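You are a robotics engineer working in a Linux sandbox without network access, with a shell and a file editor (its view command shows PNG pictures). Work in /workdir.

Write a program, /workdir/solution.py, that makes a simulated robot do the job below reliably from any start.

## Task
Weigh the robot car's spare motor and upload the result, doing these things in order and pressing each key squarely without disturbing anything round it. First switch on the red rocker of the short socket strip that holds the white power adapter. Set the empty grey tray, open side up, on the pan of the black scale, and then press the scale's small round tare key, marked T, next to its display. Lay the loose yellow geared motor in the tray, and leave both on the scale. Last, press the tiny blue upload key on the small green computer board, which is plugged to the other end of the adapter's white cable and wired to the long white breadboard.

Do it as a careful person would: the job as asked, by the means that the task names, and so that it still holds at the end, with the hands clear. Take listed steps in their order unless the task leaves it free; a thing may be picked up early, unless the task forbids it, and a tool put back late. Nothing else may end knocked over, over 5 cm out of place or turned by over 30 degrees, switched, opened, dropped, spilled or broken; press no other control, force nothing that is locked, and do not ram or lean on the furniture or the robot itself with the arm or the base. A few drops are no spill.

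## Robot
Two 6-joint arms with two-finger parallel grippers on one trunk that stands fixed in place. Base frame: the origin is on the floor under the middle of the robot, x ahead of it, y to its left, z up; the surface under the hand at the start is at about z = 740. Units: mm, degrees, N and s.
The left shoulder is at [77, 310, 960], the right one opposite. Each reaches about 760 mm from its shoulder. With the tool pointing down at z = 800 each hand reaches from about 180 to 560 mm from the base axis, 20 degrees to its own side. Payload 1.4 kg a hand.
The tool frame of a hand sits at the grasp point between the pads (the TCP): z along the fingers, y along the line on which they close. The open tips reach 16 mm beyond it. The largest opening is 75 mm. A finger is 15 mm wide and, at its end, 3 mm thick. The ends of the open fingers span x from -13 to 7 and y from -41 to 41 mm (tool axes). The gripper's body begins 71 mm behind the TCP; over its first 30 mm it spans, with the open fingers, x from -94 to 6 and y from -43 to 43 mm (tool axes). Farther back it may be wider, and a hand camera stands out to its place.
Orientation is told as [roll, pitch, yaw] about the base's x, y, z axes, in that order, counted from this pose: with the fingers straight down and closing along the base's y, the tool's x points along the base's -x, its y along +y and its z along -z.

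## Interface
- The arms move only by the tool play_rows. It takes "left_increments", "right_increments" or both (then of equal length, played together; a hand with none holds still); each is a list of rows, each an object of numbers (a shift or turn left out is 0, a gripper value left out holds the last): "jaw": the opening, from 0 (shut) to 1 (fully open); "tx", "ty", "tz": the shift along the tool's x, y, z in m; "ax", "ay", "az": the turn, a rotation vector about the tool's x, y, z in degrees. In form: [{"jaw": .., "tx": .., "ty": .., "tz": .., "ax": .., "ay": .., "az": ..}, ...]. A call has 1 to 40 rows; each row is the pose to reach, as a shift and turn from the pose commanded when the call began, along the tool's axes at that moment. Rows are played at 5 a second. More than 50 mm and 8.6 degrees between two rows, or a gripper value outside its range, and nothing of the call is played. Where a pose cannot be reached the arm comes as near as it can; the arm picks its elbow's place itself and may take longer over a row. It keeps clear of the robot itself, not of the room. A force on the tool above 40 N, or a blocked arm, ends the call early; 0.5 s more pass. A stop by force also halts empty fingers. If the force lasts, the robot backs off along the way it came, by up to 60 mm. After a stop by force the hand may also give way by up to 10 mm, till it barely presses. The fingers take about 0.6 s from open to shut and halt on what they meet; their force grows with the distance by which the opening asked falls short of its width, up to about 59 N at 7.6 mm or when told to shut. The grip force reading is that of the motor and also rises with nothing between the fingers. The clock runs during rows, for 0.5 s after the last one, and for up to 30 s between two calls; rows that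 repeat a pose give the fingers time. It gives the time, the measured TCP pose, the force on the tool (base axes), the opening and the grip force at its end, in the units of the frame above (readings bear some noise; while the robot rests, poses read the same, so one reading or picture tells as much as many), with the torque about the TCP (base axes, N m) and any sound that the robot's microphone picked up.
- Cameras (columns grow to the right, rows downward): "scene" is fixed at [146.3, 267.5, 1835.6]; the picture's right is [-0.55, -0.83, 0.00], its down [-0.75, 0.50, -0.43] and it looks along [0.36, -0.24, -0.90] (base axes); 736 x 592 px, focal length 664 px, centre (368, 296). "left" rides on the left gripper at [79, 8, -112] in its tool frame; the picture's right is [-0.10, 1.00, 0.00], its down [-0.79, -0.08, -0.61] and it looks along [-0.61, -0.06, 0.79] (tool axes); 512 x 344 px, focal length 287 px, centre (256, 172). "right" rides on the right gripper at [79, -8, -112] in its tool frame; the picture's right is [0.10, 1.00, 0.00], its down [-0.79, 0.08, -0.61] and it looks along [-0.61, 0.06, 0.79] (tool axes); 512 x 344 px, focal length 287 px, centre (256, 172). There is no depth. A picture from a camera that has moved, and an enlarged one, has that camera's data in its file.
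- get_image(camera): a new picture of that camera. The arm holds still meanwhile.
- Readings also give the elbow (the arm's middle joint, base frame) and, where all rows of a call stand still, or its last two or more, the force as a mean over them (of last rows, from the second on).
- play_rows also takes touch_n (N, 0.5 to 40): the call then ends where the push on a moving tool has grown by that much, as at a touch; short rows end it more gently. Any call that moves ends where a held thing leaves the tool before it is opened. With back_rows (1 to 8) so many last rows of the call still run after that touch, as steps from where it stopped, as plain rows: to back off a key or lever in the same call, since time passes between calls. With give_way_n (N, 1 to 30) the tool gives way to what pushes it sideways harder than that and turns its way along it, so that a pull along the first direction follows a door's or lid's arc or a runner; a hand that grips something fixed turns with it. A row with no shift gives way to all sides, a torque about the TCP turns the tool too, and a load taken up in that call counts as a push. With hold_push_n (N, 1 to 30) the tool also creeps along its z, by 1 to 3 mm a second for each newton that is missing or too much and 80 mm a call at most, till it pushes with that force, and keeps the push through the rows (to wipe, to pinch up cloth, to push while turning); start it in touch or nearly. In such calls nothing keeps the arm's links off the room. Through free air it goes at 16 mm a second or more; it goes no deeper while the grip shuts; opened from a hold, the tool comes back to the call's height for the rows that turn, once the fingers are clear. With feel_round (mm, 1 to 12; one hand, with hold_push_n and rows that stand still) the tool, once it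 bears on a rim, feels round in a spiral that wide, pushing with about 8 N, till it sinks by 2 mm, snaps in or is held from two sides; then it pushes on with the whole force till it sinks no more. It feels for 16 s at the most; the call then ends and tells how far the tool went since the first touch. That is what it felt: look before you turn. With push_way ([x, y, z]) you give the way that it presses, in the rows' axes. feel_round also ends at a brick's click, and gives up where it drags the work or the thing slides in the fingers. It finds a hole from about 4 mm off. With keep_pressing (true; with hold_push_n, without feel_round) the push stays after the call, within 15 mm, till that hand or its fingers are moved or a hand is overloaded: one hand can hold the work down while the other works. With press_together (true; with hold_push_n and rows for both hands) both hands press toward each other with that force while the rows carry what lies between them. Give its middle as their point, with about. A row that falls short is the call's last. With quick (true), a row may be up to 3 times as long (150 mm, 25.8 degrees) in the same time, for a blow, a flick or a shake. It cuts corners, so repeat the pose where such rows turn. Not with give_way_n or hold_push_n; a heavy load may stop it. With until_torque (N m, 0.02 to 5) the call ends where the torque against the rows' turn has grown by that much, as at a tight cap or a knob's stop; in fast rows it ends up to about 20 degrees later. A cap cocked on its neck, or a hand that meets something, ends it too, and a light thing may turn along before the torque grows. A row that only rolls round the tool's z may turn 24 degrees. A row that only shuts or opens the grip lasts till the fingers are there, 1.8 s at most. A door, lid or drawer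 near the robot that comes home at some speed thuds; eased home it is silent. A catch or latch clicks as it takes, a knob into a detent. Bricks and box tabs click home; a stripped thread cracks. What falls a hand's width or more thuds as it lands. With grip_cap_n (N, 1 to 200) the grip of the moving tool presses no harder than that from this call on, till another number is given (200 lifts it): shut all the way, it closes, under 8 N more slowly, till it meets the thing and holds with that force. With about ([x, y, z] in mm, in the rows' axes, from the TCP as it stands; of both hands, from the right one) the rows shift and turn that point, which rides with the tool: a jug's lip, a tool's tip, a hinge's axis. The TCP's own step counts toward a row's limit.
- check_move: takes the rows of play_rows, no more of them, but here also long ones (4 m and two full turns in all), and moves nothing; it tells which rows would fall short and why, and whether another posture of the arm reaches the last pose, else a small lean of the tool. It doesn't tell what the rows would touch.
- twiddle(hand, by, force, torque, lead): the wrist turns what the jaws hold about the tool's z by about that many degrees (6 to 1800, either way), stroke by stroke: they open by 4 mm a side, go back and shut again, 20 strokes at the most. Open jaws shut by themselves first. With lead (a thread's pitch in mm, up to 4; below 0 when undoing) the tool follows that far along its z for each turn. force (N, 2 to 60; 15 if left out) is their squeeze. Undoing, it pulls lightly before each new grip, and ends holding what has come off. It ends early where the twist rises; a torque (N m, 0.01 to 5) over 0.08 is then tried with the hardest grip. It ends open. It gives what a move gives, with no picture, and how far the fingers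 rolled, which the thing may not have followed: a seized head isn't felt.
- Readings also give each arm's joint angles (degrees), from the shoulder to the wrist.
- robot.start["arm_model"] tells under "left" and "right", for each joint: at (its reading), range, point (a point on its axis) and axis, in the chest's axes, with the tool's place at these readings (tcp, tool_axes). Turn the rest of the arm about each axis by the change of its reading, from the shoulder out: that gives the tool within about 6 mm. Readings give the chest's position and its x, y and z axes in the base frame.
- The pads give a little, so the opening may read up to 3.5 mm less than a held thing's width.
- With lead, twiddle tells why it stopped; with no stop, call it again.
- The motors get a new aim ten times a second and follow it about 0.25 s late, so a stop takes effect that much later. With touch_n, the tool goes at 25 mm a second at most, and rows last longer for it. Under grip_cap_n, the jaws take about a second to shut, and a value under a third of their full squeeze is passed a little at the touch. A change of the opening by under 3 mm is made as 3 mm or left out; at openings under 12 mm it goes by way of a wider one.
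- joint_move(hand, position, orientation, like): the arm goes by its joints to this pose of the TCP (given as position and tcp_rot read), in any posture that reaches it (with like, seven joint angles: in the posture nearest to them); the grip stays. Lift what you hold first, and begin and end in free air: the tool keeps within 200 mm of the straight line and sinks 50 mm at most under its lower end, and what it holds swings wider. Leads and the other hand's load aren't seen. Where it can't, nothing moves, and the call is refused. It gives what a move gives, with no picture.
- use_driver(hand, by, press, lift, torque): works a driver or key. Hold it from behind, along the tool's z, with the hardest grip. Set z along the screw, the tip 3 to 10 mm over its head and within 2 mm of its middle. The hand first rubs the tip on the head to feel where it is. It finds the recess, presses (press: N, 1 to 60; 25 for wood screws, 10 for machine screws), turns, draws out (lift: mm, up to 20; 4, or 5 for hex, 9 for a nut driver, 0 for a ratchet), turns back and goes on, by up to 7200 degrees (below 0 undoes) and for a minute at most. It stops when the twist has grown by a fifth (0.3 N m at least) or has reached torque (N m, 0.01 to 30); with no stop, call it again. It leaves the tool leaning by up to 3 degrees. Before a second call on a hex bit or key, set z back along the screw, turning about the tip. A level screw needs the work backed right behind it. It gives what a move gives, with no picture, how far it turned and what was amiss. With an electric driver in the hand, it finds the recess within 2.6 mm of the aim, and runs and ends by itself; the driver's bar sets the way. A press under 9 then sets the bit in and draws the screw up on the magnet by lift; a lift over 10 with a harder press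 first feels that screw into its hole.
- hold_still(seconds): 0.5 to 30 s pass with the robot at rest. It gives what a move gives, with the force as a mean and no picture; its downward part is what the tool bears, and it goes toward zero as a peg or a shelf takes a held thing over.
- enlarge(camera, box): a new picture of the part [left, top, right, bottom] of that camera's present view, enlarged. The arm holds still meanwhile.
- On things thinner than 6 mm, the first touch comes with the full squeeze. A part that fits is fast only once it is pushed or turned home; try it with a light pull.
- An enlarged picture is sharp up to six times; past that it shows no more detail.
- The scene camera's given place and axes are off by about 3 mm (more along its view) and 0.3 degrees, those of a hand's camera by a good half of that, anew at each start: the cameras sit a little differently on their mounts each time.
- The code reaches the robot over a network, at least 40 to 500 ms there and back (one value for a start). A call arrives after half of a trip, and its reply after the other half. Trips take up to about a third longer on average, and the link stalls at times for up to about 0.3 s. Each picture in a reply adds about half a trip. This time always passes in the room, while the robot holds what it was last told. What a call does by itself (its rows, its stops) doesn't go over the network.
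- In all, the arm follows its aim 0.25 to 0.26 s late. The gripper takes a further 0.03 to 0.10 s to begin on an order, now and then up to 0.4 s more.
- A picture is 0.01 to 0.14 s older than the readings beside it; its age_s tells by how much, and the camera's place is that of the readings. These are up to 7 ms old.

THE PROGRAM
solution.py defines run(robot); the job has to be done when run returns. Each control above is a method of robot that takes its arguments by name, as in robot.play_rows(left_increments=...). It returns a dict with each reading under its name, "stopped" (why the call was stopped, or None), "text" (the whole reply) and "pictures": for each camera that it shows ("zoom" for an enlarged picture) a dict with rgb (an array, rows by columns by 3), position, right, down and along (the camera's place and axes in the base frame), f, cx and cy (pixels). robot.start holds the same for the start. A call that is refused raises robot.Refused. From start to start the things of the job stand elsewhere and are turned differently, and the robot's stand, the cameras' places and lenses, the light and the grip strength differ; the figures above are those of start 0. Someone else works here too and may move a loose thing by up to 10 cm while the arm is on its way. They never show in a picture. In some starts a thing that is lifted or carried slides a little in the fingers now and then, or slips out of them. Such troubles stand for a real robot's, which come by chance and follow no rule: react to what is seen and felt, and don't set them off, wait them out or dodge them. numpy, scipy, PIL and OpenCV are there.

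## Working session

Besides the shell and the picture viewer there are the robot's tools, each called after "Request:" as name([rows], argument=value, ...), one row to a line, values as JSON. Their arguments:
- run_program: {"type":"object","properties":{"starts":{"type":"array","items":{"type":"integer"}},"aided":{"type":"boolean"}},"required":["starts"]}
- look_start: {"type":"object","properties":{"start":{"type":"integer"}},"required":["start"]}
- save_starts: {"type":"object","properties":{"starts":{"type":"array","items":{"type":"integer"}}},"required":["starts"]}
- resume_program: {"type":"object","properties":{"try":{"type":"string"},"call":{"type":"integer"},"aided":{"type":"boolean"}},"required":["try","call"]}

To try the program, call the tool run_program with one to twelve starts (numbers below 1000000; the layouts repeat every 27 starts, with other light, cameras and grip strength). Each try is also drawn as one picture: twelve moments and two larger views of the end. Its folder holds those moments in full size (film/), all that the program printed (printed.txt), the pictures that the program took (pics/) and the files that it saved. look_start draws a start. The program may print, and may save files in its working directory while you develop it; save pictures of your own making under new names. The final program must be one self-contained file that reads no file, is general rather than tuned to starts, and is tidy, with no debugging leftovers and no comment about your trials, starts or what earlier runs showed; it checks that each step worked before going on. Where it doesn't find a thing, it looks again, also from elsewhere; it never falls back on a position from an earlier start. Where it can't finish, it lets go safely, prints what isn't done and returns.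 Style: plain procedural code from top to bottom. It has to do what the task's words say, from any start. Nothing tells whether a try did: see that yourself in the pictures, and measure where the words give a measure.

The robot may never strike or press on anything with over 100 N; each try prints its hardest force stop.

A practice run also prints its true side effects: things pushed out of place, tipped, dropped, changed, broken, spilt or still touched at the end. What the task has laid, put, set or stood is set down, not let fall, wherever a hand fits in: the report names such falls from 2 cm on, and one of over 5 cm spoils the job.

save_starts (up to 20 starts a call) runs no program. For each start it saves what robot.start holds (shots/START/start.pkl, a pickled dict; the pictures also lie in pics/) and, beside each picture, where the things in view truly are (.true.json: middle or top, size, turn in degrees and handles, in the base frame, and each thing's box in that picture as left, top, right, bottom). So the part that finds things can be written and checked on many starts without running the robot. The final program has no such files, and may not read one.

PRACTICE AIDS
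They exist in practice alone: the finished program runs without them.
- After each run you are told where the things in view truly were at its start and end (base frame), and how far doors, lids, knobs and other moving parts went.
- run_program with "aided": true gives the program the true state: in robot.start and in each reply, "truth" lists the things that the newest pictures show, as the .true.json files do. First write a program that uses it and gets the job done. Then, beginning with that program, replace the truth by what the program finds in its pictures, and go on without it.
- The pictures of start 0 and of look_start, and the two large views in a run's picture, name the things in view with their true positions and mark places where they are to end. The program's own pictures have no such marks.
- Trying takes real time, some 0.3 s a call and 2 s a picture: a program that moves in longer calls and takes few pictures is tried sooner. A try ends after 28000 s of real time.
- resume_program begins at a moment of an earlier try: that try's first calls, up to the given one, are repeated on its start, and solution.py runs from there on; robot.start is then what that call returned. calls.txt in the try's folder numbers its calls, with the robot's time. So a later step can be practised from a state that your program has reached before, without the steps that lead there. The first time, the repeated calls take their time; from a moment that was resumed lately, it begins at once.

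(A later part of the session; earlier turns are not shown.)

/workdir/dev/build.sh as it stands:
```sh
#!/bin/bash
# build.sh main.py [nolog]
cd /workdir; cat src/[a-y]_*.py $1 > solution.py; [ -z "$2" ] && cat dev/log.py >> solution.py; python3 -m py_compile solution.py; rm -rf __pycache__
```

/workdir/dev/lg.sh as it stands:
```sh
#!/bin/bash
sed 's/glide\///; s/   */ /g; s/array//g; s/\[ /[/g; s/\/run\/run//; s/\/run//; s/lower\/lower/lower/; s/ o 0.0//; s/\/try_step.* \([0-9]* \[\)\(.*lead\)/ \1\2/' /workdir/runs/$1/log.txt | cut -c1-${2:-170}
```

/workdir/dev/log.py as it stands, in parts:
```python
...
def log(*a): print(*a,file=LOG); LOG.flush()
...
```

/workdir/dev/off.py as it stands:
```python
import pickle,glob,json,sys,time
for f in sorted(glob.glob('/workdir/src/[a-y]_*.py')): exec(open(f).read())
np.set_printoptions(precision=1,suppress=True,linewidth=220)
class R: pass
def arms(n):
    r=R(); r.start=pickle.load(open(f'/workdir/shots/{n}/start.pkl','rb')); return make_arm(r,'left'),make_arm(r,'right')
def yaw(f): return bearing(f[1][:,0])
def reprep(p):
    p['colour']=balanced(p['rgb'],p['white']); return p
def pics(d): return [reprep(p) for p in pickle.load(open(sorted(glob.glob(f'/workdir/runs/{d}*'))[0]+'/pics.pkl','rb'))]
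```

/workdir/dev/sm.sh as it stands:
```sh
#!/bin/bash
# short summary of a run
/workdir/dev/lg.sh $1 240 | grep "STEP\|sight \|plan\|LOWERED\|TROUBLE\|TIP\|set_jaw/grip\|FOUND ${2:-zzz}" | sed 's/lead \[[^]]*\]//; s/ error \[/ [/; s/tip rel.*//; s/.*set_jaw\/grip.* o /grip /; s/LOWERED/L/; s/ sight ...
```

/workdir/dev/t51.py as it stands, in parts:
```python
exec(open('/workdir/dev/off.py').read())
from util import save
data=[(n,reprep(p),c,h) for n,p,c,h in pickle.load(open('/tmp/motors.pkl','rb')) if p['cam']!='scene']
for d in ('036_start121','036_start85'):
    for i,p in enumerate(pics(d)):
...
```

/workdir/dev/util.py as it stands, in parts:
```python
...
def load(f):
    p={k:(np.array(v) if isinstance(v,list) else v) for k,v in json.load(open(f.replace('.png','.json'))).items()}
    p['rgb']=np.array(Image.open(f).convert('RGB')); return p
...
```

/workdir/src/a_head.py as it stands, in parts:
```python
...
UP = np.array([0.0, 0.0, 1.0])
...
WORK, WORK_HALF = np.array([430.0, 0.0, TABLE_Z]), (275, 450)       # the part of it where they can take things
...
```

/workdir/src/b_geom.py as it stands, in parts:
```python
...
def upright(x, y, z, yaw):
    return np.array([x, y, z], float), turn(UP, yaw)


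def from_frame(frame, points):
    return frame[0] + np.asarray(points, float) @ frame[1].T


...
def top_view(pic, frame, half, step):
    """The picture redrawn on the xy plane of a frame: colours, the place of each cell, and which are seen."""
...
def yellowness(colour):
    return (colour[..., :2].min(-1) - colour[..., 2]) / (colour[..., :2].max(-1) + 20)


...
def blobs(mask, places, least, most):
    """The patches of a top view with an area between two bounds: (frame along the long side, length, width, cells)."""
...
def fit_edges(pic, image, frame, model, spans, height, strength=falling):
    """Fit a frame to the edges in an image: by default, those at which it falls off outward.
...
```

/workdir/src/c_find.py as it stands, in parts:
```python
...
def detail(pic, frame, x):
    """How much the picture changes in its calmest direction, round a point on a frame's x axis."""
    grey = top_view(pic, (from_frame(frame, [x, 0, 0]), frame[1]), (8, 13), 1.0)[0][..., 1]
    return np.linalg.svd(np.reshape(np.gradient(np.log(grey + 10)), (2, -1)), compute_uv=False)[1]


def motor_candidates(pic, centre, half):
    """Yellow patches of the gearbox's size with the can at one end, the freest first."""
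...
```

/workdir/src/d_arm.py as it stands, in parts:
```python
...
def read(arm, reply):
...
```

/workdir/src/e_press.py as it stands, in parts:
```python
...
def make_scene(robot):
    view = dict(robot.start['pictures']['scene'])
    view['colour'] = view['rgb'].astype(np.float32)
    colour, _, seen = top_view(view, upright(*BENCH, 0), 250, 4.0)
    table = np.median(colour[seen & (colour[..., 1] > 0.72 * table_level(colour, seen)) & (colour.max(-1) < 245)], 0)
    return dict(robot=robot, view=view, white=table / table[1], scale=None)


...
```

```bash
cd /workdir/dev; cat > t52.py <<'E'
exec(open('/workdir/dev/off.py').read())
data=[(n,reprep(p),c,h) for n,p,c,h in pickle.load(open('/tmp/motors.pkl','rb')) if p['cam']!='scene']
for d in ('036_start121','036_start85'):
    for i,p in enumerate(pics(d)):
        if p['cam']!='scene' and 'frame' in p and abs(p['opening']-40)<2: data.append((d[9:]+':%d'%i,p,p['frame'][0],(70,70)))
A=[];B=[]
for n,p,c,h in data:
    cs=motor_candidates(p,c,h)
    if not cs: continue
    f,good=fit_edges(dict(p,slack=(10.,1.5)),yellowness(p['colour']),cs[0],motor_model,(16.,8.,4.,2.,1.5),c[2])
    g=good.reshape(4,-1).sum(1)
    (B if n.startswith('121:') else A).append((int(min(g[:2])),int(round(f[0][2]-c[2]))))
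print(sorted(A)[:12],len(A)); print(sorted(B))
E
python3 t52.py
```

```text
[(0, -11), (0, -6), (0, 0), (0, 7), (0, 13), (11, 1), (12, -7), (15, -7), (18, -17), (19, -8), (19, -1), (19, 0)] 81
[(0, -2), (0, -2), (0, -2), (0, -1), (0, 0), (0, 1), (0, 4), (0, 6), (0, 6), (0, 6), (0, 10), (0, 11), (0, 14), (0, 14), (0, 14), (0, 14), (0, 14), (0, 14), (0, 14), (0, 14), (0, 14), (0, 15), (1, 1), (1, 2), (2, 10), (3, 8), (20, -7), (20, 0)]
```

Request:
run_program(starts=[121], aided=true)

```text
start 121: the program ran to its end; ended at 632 s after 534 calls; force stops 0; side effects: none; picture: runs/037_start121/film.png
truly, at the start (base frame, mm): short socket rail switch middle [619.0, 285.0, 784.0], turned to -12.0 degrees (shut -12.0, open 12.0); grey recycling tray middle [262.0, -48.0, 751.0], turned 88.0 degrees; kitchen scale pan top [540.0, -2.0, 758.0], turned 0.0 degrees; kitchen scale tare button middle [595.0, -106.0, 759.0], slid to -0.0 (shut 0.0, open 2.0); geared motor middle [410.0, -155.0, 751.0], turned 59.0 degrees; grey recycling tray floor top [262.0, -48.0, 742.0], turned 88.0 degrees; marker pen middle [430.0, -290.0, 749.0], turned -70.0 degrees; kitchen scale middle [540.0, -20.0, 749.0], turned 0.0 degrees
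truly, at the end (base frame, mm): short socket rail switch middle [621.0, 285.0, 784.0], turned to 12.0 degrees (shut -12.0, open 12.0); grey recycling tray middle [557.0, 14.0, 769.0], turned 16.0 degrees; kitchen scale pan top [540.0, -2.0, 758.0], turned 0.0 degrees; kitchen scale tare button middle [595.0, -106.0, 759.0], slid to -0.0 (shut 0.0, open 2.0); geared motor middle [531.0, -20.0, 771.0], turned -97.0 degrees; grey recycling tray floor top [557.0, 14.0, 760.0], turned 16.0 degrees; pliers middle [427.0, -470.0, 748.0], turned -98.0 degrees; marker pen middle [430.0, -290.0, 749.0], turned -70.0 degrees; insulating tape middle [490.0, -640.0, 749.0], turned -90.0 degrees; empty tape core middle [435.0, -705.0, 749.0], turned -90.0 degrees
truly, parts that move: short socket rail switch turns from -12 (shut) to 12 (open) degrees: -12 at the start, -12 to 12 on the way, 12 at the end; kitchen scale tare button slides from 0 (shut) to 2 (open) mm: -0 at the start, -0 to 2 on the way, -0 at the end; upload button slides from 0 (shut) to 1 (open) mm: -0 at the start, -0 to 0.8 on the way, -0 at the end
Trouble: the right arm was stopped: stopped in row 4 (right hand): the held thing left the tool; the commanded pose is now the measured one
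Trouble: dev drop
Trouble: the fingers came down on something
Trouble: the fingers came down on something
Trouble: the fingers came down on something
Trouble: the right hand camera does not find a thing where it was seen
Trouble: the right hand camera does not find a thing where it was seen
Trouble: the right hand camera does not find a thing where it was seen
Trouble: the fingers did not shut on what was expected
The motor is weighed and the result uploaded.
```

```bash
cd /workdir; dev/sm.sh 037_start121 motor | cut -c1-1200
```

```text
 TIP right [1.5 -1.8 14.8]|
STEP power| TIP left [-0.8 1.2 13.8]|s 3.0 [1.9 -1.7 1.5 -0.1 0.3 0.1] |s 3.0 [3. 1.1 1.9 -0.3 0.5 0.2] | L True [2. -0.5 -2.6]|
STEP tray|s 10.5 [0.6 9.8 -3.7 -1. -0.7 -1. ] |s 0.5 [0.3 9.5 -4. -1. -0.9 -1.2] | plan [260. -47.5 740. ] 88 [-73.5 0. 6. ] y [1. -0. 0.] z [0. 0.2 -1. ] goal [543.6 2.7 758. ] 10 spin -78 0.6s|s 5.6 [0.8 4.1 -2.6 -0.6 -1.3 -1.4] |s 0.5 [1. 3.8 -3. -0.5 -1.4 -1.4] |s 1.2 [0. 4.3 -2.4 -0.5 -1.7 -1.3] | L False [-2.5 -0.8 -0.1]|grip 2.3 |TROUBLE Troublethe right arm was stopped: stopped in row 4 right hand: the held thing left the tool; the commanded pose is now the measured one|
STEP tray|s 1.1 [0.4 10.3 -3.3 -0.9 -0.7 -1. ] | plan [395. -27.5 749.9] 56 [-73.5 0. 6. ] y [1. -0. 0.] z [0. 0. -1.] goal [543.6 2.7 758. ] 10 spin -46 1.0s| L False [-0.6 -1.3 -1.6]|grip 2.3 | L True [-0.5 0. -1.8]|
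STEP tare|s 4.0 [0.5 6.3 -3.4 -0.4 -0.3 -0.9] |s 0.5 [0.3 6.7 -3.6 0.2 -0. -0.7] | L True [-0.3 -1.3 -4. ]| FOUND motor [411.3 -151.5 740. ] 148|
STEP motor| plan [411.3 -151.5 740. ] 148 [3. 0. 5.] y [-0. -1. 0.] z [-0.4 0. -0.9] goal [550. 0. 760.] -150 spin 62 3.7s|s 7.0 [0.5 7.6 3.2 -1.6 -1.7 -1.2] |s 1.1 [1. 7. 2.5 -2. -2.3 -1.2] | L False [-1.3 -0.8 0.8]|grip 17.7 |TROUBLE Troubledev drop| FOUND motor [512.2 -40.7 760. ] -157|
STEP motor| plan [512.2 -40.7 760. ] -157 [3. 0. 5.] y [-0. -1. 0.] z [-0.4 0. -0.9] goal [552.5 0. 760. ] -150 spin 7 2.8s|s 5.4 [-1.8 5.4 -3.3 -0.9 -0.8 2. ] |s 1.5 [-1.2 4. -3.3 -0.9 -0.7 1. ] | L True [5.2 2.4 13. ]|TROUBLE Troublethe fingers came down on something| FOUND motor [522.1 -35.8 760. ] -156|
STEP motor| plan [522.1 -35.8 760. ] -156 [3. 0. 5.] y [-0. -1. 0.] z [-0.4 0. -0.9] goal [548.3 2.5 760. ] -150 spin 6 0.9s|s 5.2 [-1.8 5.6 -3.3 -0.9 -0.8 2.4] |s 0.9 [-1.5 4.8 -3.3 -0.9 -0.7 0.5] | L True [4.9 2.3 13.3]|TROUBLE Troublethe fingers came down on something| FOUND motor [531.7 -31.1 760. ] -156|
STEP motor| plan [531.7 -31.1 760. ] -156 [3. 0. 5.] y [-0. -1. 0.] z [-0.4 0. -0.9] goal [548.5 5.4 760. ] -150 spin 6 1.8s|s 5.1 [-1.6 5.7 -3.3 -0.9 -0.8 2.5] |s 1.5 [-1. 4.3 -3.3 -0.9 -0.7 0.3] | L True [4.8 3.1 13.9]|TROUBLE Troublethe fingers came down on something| FOUND motor [539.2 -27.5 760. ] -155|
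STEP tray|s 5.7 [0.5 9.8 -3.7 -0.9 -0.9 -1.1] |s 0.5 [0.4 9.7 -4.1 -1. -0.6 -1. ] | plan [575. 12.5 758. ] 12 [-73.5 20. 6. ] y [1. -0. 0.] z [0. 0.2 -1. ] goal [543.6 2.7 758. ] 20 spin 8 1.7s| L True [1.7 2.1 1.3]|grip 2.2 | L True [0.2 0.9 0.9]| FOUND motor [516.6 -45.6 760. ] 55|
STEP motor| plan [516.6 -45.6 760. ] 55 [3. 0. 5.] y [0. 1. 0.] z [0.4 0. -0.9] goal [538.7 -4.1 760. ] 60 spin 5 2.5s|s None [0.4 9.7 -4.1 -1. -0.6 -1. ] |s 40.2 [22. 37.9 -23.1 -0.7 0.2 1.4] |s None [22. 37.9 -23.1 -0.7 0.2 1.4] |s None [22. 37.9 -23.1 -0.7 0.2 1.4] |TROUBLE Troublethe right hand camera does not find a thing where it was seen| FOUND motor [516.6 -45.6 760. ] 55|
STEP motor| plan [516.6 -45.6 760. ] 55 [3. 0. 5.] y [0. 1. 0.] z [0.4 0. -0.9] goal [538.7 -4.1 760. ] 60 spin 5 1.9s|s None [0.4 9.7 -4.1 -1. -0.6 -1. ] |s 42.8 [21.7 40.3 -25.2 -0.8 -0.9 -1. ] |s None [21.7 40.3 -25.2 -0.8 -0.9 -1. ] |s None [21.7 40.3 -25.2 -0.8 -0.9 -1. ] |TROUBLE Troublethe right hand camera does not find a thing where it was seen| FOUND motor [516.5 -45.6 760. ] 55|
STEP motor| plan [516.5 -45.6 760. ] 55 [3. 0. 5.] y [0. 1. 0.] z [0.4 0. -0.9] goal [538.7 -4.1 760. ] 60 spin 5 1.6s|s None [0.4 9.7 -4.1 -1. -0.6 -1. ] |s 43.0 [21.3 40.6 -25.5 -0.8 -0.9 -0.9] |s None [21.3 40.6 -25.5 -0.8 -0.9 -0.9] |s None [21.3 40.6 -25.5 -0.8 -0.9 -0.9] |TROUBLE Troublethe right hand camera does not find a thing where it was seen| FOUND motor [516.5 -45.6 760. ] 55|
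STEP motor| plan [516.5 -45.6 760. ] 55 [3. 0. 7.] y [0. 1. -0.2] z [0.4 -0.2 -0.9] goal [550. 0. 760.] 60 spin 5 1.6s|s 30.7 [20.6 30.3 -14.5 -2. 2.6 -1.3] |s 6.6 [21.2 30.6 -7.9 -2.3 4.7 -1.6] |s 5.1 [19.4 28.4 -3.6 -2.6 5.4 -2.1] |s 1.4 [19.6 27.1 -3.3 -2.6 5.2 -2.8] | L False [-0.6 -1.4 -1.7]|567.5 r set_jaw/grip/move_motor/try_ 2 [-0.7 -1.6 -1.8] F [-0.2 -0.7 1.6] |grip 40.0 |TROUBLE Troublethe fingers did not shut on what was expected| FOUND motor [534.2 -15.5 760. ] -127|
STEP upload|s 15.2 [8.4 17.7 -7.5 -3.1 4.6 -3. ] |s 4.3 [5.5 14.7 -7.9 -3.6 4.8 -3.1] | L True [0.3 -0.1 -1.7]| FOUND motor [534.2 -15.5 760. ] -127|
```

View /workdir/runs/037_start121/film.png

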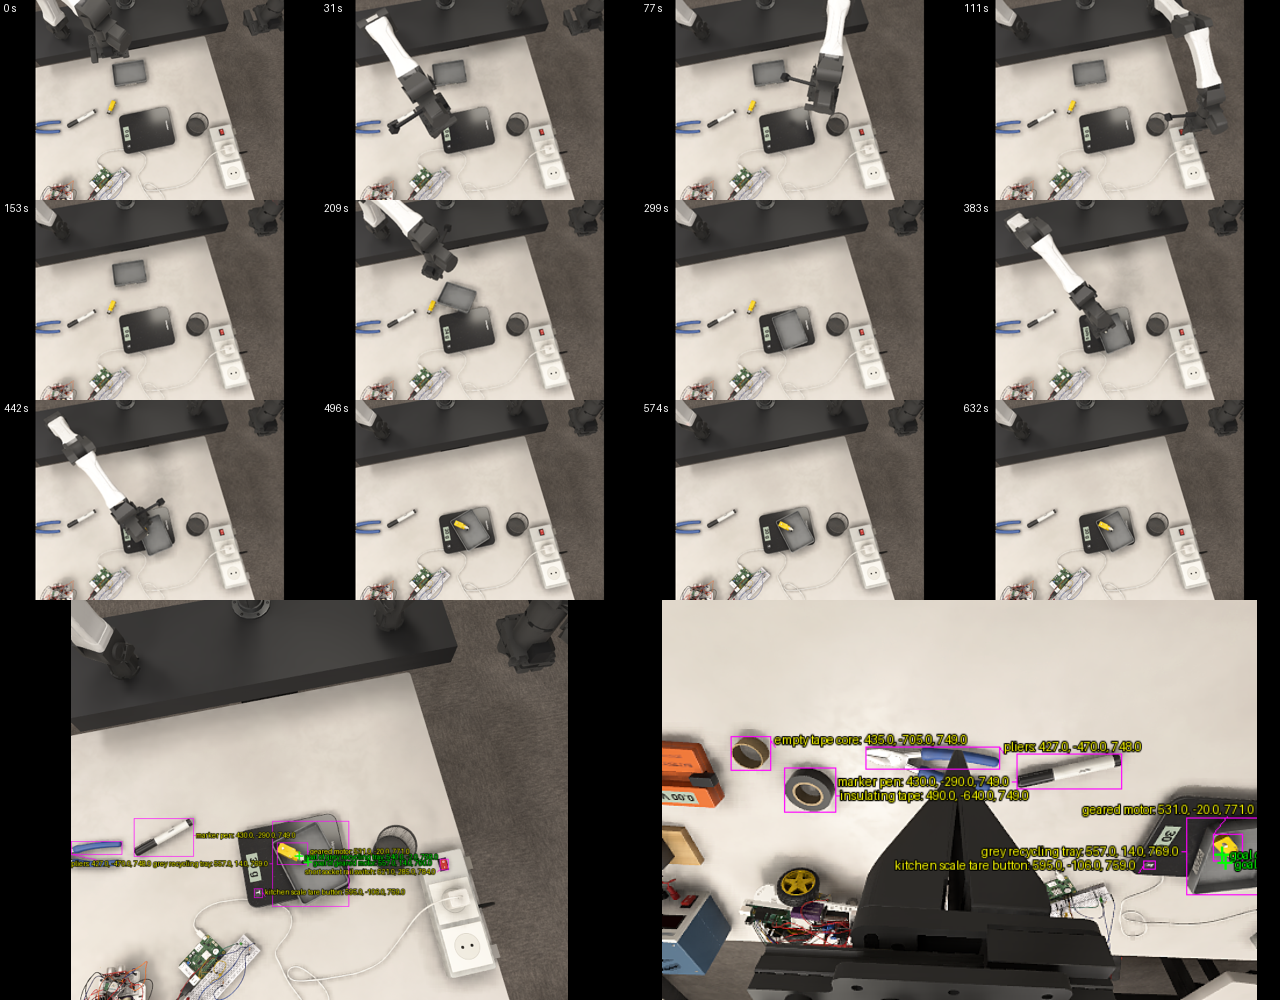

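```bash
cd /workdir; cat dev/pv.py; cat dev/off.py; cd dev; python3 - <<'E'
exec(open('/workdir/dev/off.py').read())
for i,p in enumerate(pics('037_start121')):
    if i>35: print(i,p['cam'],round(p.get('opening',-1)),end='; ')
E
```

```text
import pickle,sys,glob,cv2,numpy as np
from util import save
ims=[]
for a in sys.argv[2:]:
    d,idx=a.split(':'); P=pickle.load(open(glob.glob(f'../runs/{d}*/pics.pkl')[0] if '_' not in d else f'../runs/{d}/pics.pkl','rb'))
    for i in idx.split(','):
        im=P[int(i)]['rgb'].copy(); im=cv2.resize(im,(im.shape[1]*344//im.shape[0],344),interpolation=cv2.INTER_AREA); cv2.putText(im,f'{d} {i}',(4,14),0,.5,(255,0,255),1); ims.append(im)
save('a.png',ims,int(sys.argv[1]))
import pickle,glob,json,sys,time
for f in sorted(glob.glob('/workdir/src/[a-y]_*.py')): exec(open(f).read())
np.set_printoptions(precision=1,suppress=True,linewidth=220)
class R: pass
def arms(n):
    r=R(); r.start=pickle.load(open(f'/workdir/shots/{n}/start.pkl','rb')); return make_arm(r,'left'),make_arm(r,'right')
def yaw(f): return bearing(f[1][:,0])
def reprep(p):
    p['colour']=balanced(p['rgb'],p['white']); return p
def pics(d): return [reprep(p) for p in pickle.load(open(sorted(glob.glob(f'/workdir/runs/{d}*'))[0]+'/pics.pkl','rb'))]
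36 right 30; 37 right 30; 38 right 30; 39 scene -1; 40 right 0; 41 right 30; 42 right 2; 43 scene -1; 44 right 0; 45 right 0; 46 right 0; 47 scene -1; 48 scene -1; 49 right 75; 50 right 75; 51 right 75; 52 right 40; 53 right 40; 54 right 40; 55 scene -1; 56 scene -1; 57 right 40; 58 right 40; 59 right 40; 60 scene -1; 61 scene -1; 62 right 40; 63 right 40; 64 right 40; 65 scene -1; 66 scene -1; 67 right 40; 68 right 40; 69 right 40; 70 scene -1; 71 scene -1; 72 right 0; 73 right 0; 74 right 30; 75 right 2; 76 scene -1; 77 scene -1; 78 right 40; 79 right 40; 80 right 40; 81 right 40; 82 scene -1; 83 scene -1; 84 right 40; 85 right 40; 86 right 40; 87 right 40; 88 scene -1; 89 scene -1; 90 right 40; 91 right 40; 92 right 40; 93 right 40; 94 scene -1; 95 scene -1; 96 right 40; 97 right 40; 98 right 40; 99 right 40; 100 right 40; 101 scene -1; 102 scene -1; 103 scene -1; 104 right 75; 105 right 75; 106 right 75; 107 right 75; 108 right 75; 109 right 0; 110 right 0; 111 right 0; 112 scene -1; 113 scene -1; 
```

```bash
cd /workdir/dev; python3 pv.py 3 037_start121:56,58,59,77,78,79,97,99,100
```

```text
(no output)
```

View /workdir/dev/a.png

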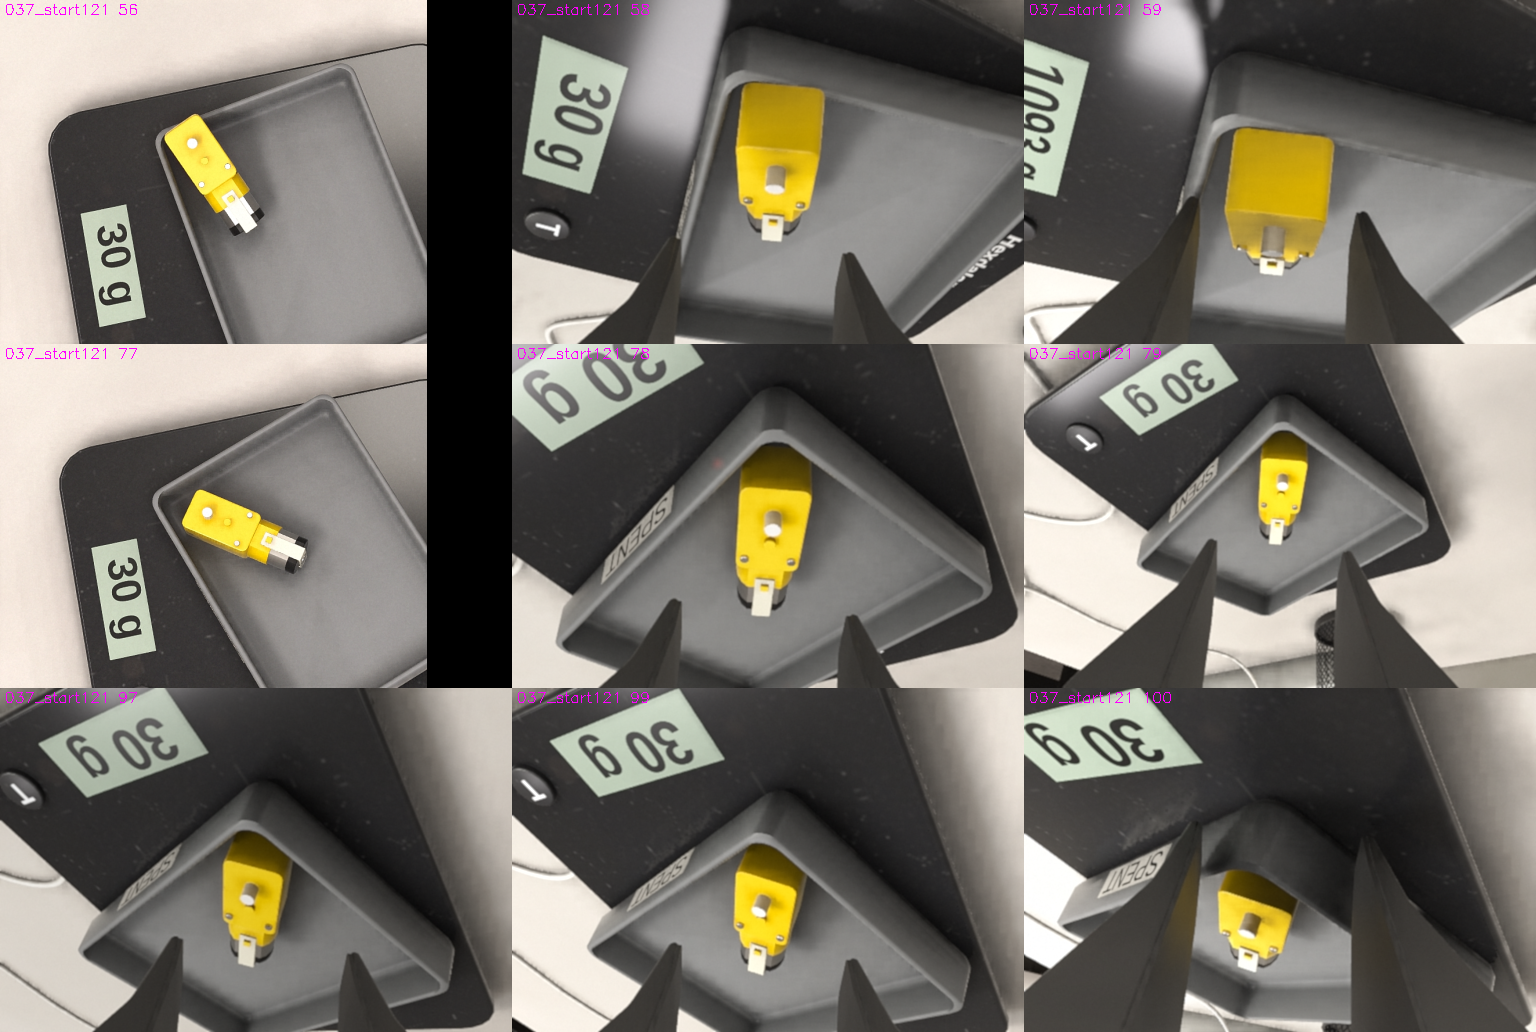

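```bash
cd /workdir/dev; ls /tmp/*.pkl; grep -l motors.pkl *.py; python3 - <<'E'
import pickle
d=pickle.load(open('/tmp/motors.pkl','rb')); print(len(d), d[0][0], d[0][1].keys(), d[0][2], d[0][3]); print([ (n,p['cam']) for n,p,c,h in d][::12])
E
grep -n "detail\|motors.pkl" t4*.py t5*.py | head
```

```text
/tmp/motors.pkl
/tmp/trays.pkl
t43.py
t44.py
t45.py
t51.py
t52.py
123 024:1:31 dict_keys(['position', 'right', 'down', 'along', 'f', 'cx', 'cy', 'age_s', 'rgb', 'slack', 'white', 'centre', 'cam']) [541.80751779 -76.69259165 760.        ] (80, 80)
[('024:1:31', 'scene'), ('024:16:42', 'scene'), ('024:28:27', 'right'), ('025:28:23', 'right'), ('026:20:33', 'scene'), ('026:7:22', 'right'), ('027:19:34', 'scene'), ('027:23:41', 'scene'), ('029:0:27', 'right'), ('029:4:66', 'right'), ('029:8:32', 'right')]
t43.py:14:pickle.dump([(n,{k:v for k,v in p.items() if k!='colour'},c,h) for n,p,c,h in data],open('/tmp/motors.pkl','wb')); print(len(data))
t44.py:3:data=[(n,reprep(p),c,h) for n,p,c,h in pickle.load(open('/tmp/motors.pkl','rb'))]
t45.py:3:data=[(n,reprep(p),c,h) for n,p,c,h in pickle.load(open('/tmp/motors.pkl','rb'))]
t45.py:9:def detail(pic,frame,x):
t45.py:21:        new=[detail(pic,frame,s*(length/2+11)) for s in (1,-1)]
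t51.py:3:data=[(n,reprep(p),c,h) for n,p,c,h in pickle.load(open('/tmp/motors.pkl','rb')) if p['cam']!='scene']
t52.py:2:data=[(n,reprep(p),c,h) for n,p,c,h in pickle.load(open('/tmp/motors.pkl','rb')) if p['cam']!='scene']
```

```bash
cd /workdir/dev; cat t45.py; cat t48.py; ls ../shots | wc -l
```

```text
exec(open('/workdir/dev/off.py').read())
from util import save
data=[(n,reprep(p),c,h) for n,p,c,h in pickle.load(open('/tmp/motors.pkl','rb'))]
for n in range(40):
    r=R(); r.start=pickle.load(open(f'../shots/{n}/start.pkl','rb')); scene=make_scene(r); p=reprep(dict(scene['view'],white=scene['white'],slack=(.1,.1)))
    m=motor_candidates(p,WORK,WORK_HALF)
    if m: data.append(('s%d'%n,p,m[0][0],(70,70)))
    else: print('no motor',n)
def detail(pic,frame,x):
    grey=np.log(top_view(pic,(from_frame(frame,[x,0,0]),frame[1]),(8,13),1.0)[0][...,1]+10)
    return np.linalg.svd(np.reshape(np.gradient(grey),(2,-1)),compute_uv=False)[1]
def cues(pic,centre,half):
    colour, places, seen = top_view(pic, upright(*centre + 14 * UP, 0), half, max(half) / 350)
    yellow = ndimage.binary_opening(seen & (yellowness(colour) > 0.4), iterations=2)
    for frame, length, width, _ in blobs(yellow, places, 550, 2000):
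        if not (36 < length < 72 and 14 < width < 38 and length > 1.35 * width): continue
        round_it = colour_at(pic, frame, outline((108, 56), 0, 15)[0] - 9 * UP)[:, 1]
        tail = np.array([[length / 2 + x, y, 0] for x in range(2, 18) for y in (-5, 0, 5)])
        a,b = (colour_at(pic, frame, tail * [side, 1, 1])[:, 1] - np.median(round_it) for side in (1, -1))
        old=(a.std() + np.abs(a).mean(), b.std() + np.abs(b).mean())
        new=[detail(pic,frame,s*(length/2+11)) for s in (1,-1)]
        yield frame,np.log(old[0]/old[1]),np.log(new[0]/new[1])
for n,p,c,h in data:
    for fr,o,w in cues(p,c,h):
        if o*w<0 or abs(w)<0.8: print(n,'old %.2f new %.2f'%(o,w),end=' | ')
exec(open('/workdir/dev/off.py').read()); exec(open('/workdir/src/z_run.py').read())
from util import save
ims=[]; rows=[]
for n in map(int,sys.argv[1:]):
    r=R(); r.start=pickle.load(open(f'../shots/{n}/start.pkl','rb')); scene=make_scene(r); p=dict(scene['view'],white=scene['white'],slack=(.1,.1),owner=scene); reprep(p)
    T={t['name']:t for c in ('scene','right','left') for t in json.load(open(f'../shots/{n}/pics/000_{c}.true.json'))['things']}
    s=fit_scale(p,BENCH,BENCH_HALF)
    if s is None: print(n,'no scale'); ims.append(cv2.resize(p['rgb'],(368,296))); continue
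    off=(from_frame(s,TARE_KEY)-T['kitchen scale tare button']['centre'])[:2] if 'kitchen scale tare button' in T else np.zeros(2)
    scene.update(scale=s,bare=p); tr=find_tray(scene,p,WORK,WORK_HALF); m=motor_candidates(p,WORK,WORK_HALF); rk=rocker_candidates(p,BENCH,BENCH_HALF)
    def e(f,k,a,per): return (np.linalg.norm((f[0]-T[k]['centre'])[:2]-off),abs(wrap(yaw(f)-T[k]['yaw']-a,per))) if f is not None and k in T else (99,99)
    b=[c for c in board_candidates(p,BENCH,BENCH_HALF) if off_scale(s,c).any()]
    bi=[i for i,c in enumerate(b) if np.linalg.norm((c-from_frame(s,[161,-137,0]))[:2])<55]
    ri=[i for i,c in enumerate(rk) if np.linalg.norm((c[0]-from_frame(s,[79,391,0]))[:2])<25]
    te,me=e(tr,'grey recycling tray',0,180),e(m[0] if m else None,'geared motor',90,360)
    g=top_view(p,s,DISPLAY/2-4,1.0)[0][...,1]; rows.append((np.percentile(g,3)/np.percentile(g,85),n))
    if te[0]>7 or te[1]>4 or me[0]>6 or me[1]>9 or len(m)!=1 or bi[:1]!=[0] or ri!=[0] or len(rk)>1 or abs(yaw(s))>2 or np.linalg.norm(off)>14:
        print(n,n%27,'scale %.1f %.1f'%(np.linalg.norm(off),yaw(s)),'tray',np.round(te),'motor',len(m),np.round(me),'board',bi[:1],'rocker',ri,len(rk))
print(sorted((round(float(a),2),n) for a,n in rows)[-8:])
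if ims: save('a.png',ims,4)
100
```

```bash
cd /workdir/dev; cat > t53.py <<'E'
exec(open('/workdir/dev/off.py').read())
from util import save
data=[(n,reprep(p),c,h) for n,p,c,h in pickle.load(open('/tmp/motors.pkl','rb'))]
for n in list(range(40))+list(range(100,160)):
    r=R(); r.start=pickle.load(open(f'../shots/{n}/start.pkl','rb')); scene=make_scene(r); p=reprep(dict(scene['view'],white=scene['white'],slack=(.1,.1)))
    m=motor_candidates(p,WORK,WORK_HALF)
    if m: data.append(('s%d'%n,p,m[0][0],(70,70)))
for d in ('036_start121','036_start85','037_start121'):
    for i,p in enumerate(pics(d)):
        if p['cam']!='scene' and 'frame' in p and abs(p['opening']-40)<2: data.append((d[:3]+d[9:]+':%d'%i,p,p['frame'][0],(70,70)))
        if p['cam']=='scene' and p.get('centre') is not None and abs(p['centre'][2]-760)<.1: data.append((d[:3]+d[9:]+':S%d'%i,p,p['centre'],(80,80)))
def det(pic,frame,x,fn):
    grey=fn(top_view(pic,(from_frame(frame,[x,0,0]),frame[1]),(8,13),1.0)[0][...,1])
    return np.linalg.svd(np.reshape(np.gradient(grey),(2,-1)),compute_uv=False)[1]
def cues(pic,centre,half):
    colour, places, seen = top_view(pic, upright(*centre + 14 * UP, 0), half, max(half) / 350)
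    yellow = ndimage.binary_opening(seen & (yellowness(colour) > 0.4), iterations=2)
    for frame, length, width, cells in blobs(yellow, places, 550, 2000):
        if not (36 < length < 72 and 14 < width < 38 and length > 1.35 * width): continue
        o=[]
        for fn in (lambda g:np.log(g+10),np.sqrt,lambda g:g):
            a,b=[det(pic,frame,s*(length/2+11),fn) for s in (1,-1)]; o.append(np.log(a/b))
        yield np.array(o)*np.sign(o[0])
A=[]
for n,p,c,h in data:
    for o in cues(p,c,h):
        A.append(o)
        if o.min()<0.5: print(n,'%.2f %.2f %.2f'%tuple(o),end=' | ')
print(); print(len(A),np.round(np.percentile(A,[2,5,10,50],axis=0).T*100))
E
python3 t53.py
```

```text
026:7:20 0.01 -0.02 -0.05 | 029:0:25 0.45 0.50 0.55 | s110 0.40 0.45 0.53 | s157 0.36 0.36 0.38 | 036121:58 0.31 0.33 0.38 | 036121:59 0.28 0.30 0.34 | 036121:60 0.28 0.30 0.34 | 036121:61 0.41 0.43 0.46 | 036121:62 0.40 0.44 0.50 | 036121:66 0.31 0.34 0.40 | 036121:67 0.46 0.47 0.52 | 036121:68 0.43 0.47 0.53 | 036121:73 0.31 0.34 0.42 | 036121:74 0.43 0.47 0.54 | 036121:75 0.40 0.43 0.46 | 036121:80 0.31 0.33 0.39 | 036121:81 0.35 0.37 0.41 | 036121:82 0.42 0.44 0.47 | 036121:83 0.50 0.51 0.54 | 036121:84 0.48 0.52 0.57 | 036121:88 0.31 0.34 0.40 | 036121:89 0.43 0.46 0.52 | 036121:90 0.37 0.42 0.48 | 036121:95 0.30 0.32 0.38 | 036121:96 0.34 0.36 0.41 | 036121:97 0.35 0.37 0.41 | 036121:98 0.29 0.30 0.32 | 036121:99 0.31 0.34 0.38 | 036121:103 0.30 0.32 0.37 | 036121:104 0.34 0.36 0.41 | 036121:105 0.36 0.38 0.42 | 036121:106 0.41 0.43 0.46 | 037121:63 0.43 0.79 1.26 | 037121:68 0.46 0.81 1.23 | 037121:S77 0.11 0.07 -0.01 | 037121:78 0.01 0.27 0.65 | 037121:79 0.18 -0.12 -0.51 | 037121:80 0.43 0.09 -0.37 | 037121:81 0.46 0.10 -0.34 | 037121:S83 0.11 0.07 -0.02 | 037121:84 0.01 0.26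 0.60 | 037121:85 0.21 -0.09 -0.49 | 037121:86 0.34 0.01 -0.44 | 037121:87 0.43 0.09 -0.34 | 037121:S89 0.11 0.07 -0.01 | 037121:90 0.02 0.27 0.63 | 037121:91 0.16 -0.13 -0.54 | 037121:92 0.34 0.01 -0.44 | 037121:93 0.47 0.11 -0.33 | 037121:S95 0.11 0.07 -0.02 | 037121:96 0.09 -0.20 -0.57 | 037121:97 0.28 -0.04 -0.46 | 037121:98 0.26 -0.06 -0.43 | 037121:99 0.24 -0.07 -0.42 | 037121:S102 0.07 0.11 0.19 | 037121:S113 0.08 0.12 0.20 | 
308 [[ 10.  27.  34. 217.]
 [ -3.   9.  34. 213.]
 [-43.  -1.  41. 210.]]
```

```bash
cd /workdir/dev; sed -i 's/for fn in (lambda g:np.log(g+10),np.sqrt,lambda g:g):/for fn in (lambda g:np.log(g+10),lambda g:g,lambda g:g**2,lambda g:g**3):/; s/%.2f %.2f %.2f/%.1f %.1f %.1f %.1f/; s/if o.min()<0.5:/if o.min()<0.5 and not n.startswith("036121:") and not (n[:8] in ("037121:8","037121:9")):/' t53.py; python3 t53.py
```

```text
026:7:20 0.0 -0.0 -0.1 -0.1 | 029:0:25 0.4 0.6 0.6 0.7 | 029:0:26 0.9 0.6 0.4 0.3 | s35 1.4 1.0 0.7 0.4 | s110 0.4 0.5 0.5 0.5 | s157 0.4 0.4 0.4 0.4 | 037121:63 0.4 1.3 2.1 2.8 | 037121:68 0.5 1.2 2.0 2.7 | 037121:S77 0.1 -0.0 -0.3 -0.7 | 037121:78 0.0 0.6 1.3 1.9 | 037121:79 0.2 -0.5 -1.2 -1.6 | 037121:S83 0.1 -0.0 -0.3 -0.7 | 037121:S89 0.1 -0.0 -0.3 -0.7 | 037121:S95 0.1 -0.0 -0.3 -0.7 | 037121:S102 0.1 0.2 0.5 0.9 | 037121:S113 0.1 0.2 0.5 0.9 | 
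308 [[  10.   27.   34.  217.]
 [ -43.   -1.   41.  210.]
 [-113.  -31.   56.  204.]
 [-171.  -69.   71.  195.]]
```

```bash
cd /workdir; python3 - <<'E'
p='src/c_find.py'; s=open(p).read()
old="np.gradient(np.log(grey + 10))"
assert old in s
s=s.replace(old,"np.gradient(grey ** 2)")
old='"""How much the picture changes in its calmest direction, round a point on a frame\'s x axis."""'
assert old in s
s=s.replace(old,'"""How much the picture\'s light changes in its calmest direction, round a point on a frame\'s x axis."""')
open(p,'w').write(s)
E
cd dev; python3 t48.py $(seq 0 39) $(seq 100 159); cd ..; dev/build.sh src/z_run.py nolog; wc solution.py; awk 'length>120' solution.py | wc -l; grep -n "open(\|truth\|log(" solution.py; md5sum solution.py
```

```text
8 8 scale 0.4 0.1 tray [1. 1.] motor 1 [1. 3.] board [0] rocker [0] 2
16 16 scale 6.3 0.3 tray [2. 1.] motor 0 [99 99] board [0] rocker [0] 1
17 17 scale 4.0 0.0 tray [2. 1.] motor 1 [ 0. 11.] board [0] rocker [0] 2
24 24 scale 5.3 0.1 tray [2. 0.] motor 1 [4. 1.] board [0] rocker [0] 2
26 26 scale 5.4 -0.1 tray [2. 2.] motor 0 [99 99] board [0] rocker [0] 1
102 21 scale 10.4 0.1 tray [2. 1.] motor 1 [1. 1.] board [0] rocker [0] 2
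103 22 scale 5.5 0.1 tray [1. 1.] motor 1 [4. 2.] board [1] rocker [0] 1
115 7 scale 0.2 0.2 tray [2. 1.] motor 1 [2. 2.] board [0] rocker [0] 3
117 9 scale 2.4 0.1 tray [1. 2.] motor 1 [1. 0.] board [0] rocker [0] 2
132 24 scale 7.9 -0.2 tray [7. 0.] motor 1 [1. 1.] board [0] rocker [0] 1
136 1 scale 4.5 -0.0 tray [3. 1.] motor 0 [99 99] board [0] rocker [0] 1
140 5 scale 2.5 -0.3 tray [3. 0.] motor 1 [1. 2.] board [0] rocker [0] 2
153 18 scale 1.4 0.0 tray [0. 1.] motor 1 [1. 3.] board [0] rocker [0] 2
[(0.53, 7), (0.53, 35), (0.55, 22), (0.56, 13), (0.58, 2), (0.59, 124), (0.64, 0), (0.65, 25)]
 1354  8083 62151 solution.py
0
367:    shade = np.where(seen, np.log(np.clip(grey, 0.45, 0.9)), 0).astype(np.float32)
406:    red, green, blue = cv2.split(np.log(cv2.GaussianBlur(pic['colour'], (0, 0), 0.9) + 10))
407:    image = cv2.merge([np.minimum(green, np.float32(np.log(1.15 * floor + 10))), blue - red])
64b7fbce43f52be306da72a4232a3aeb  solution.py
```

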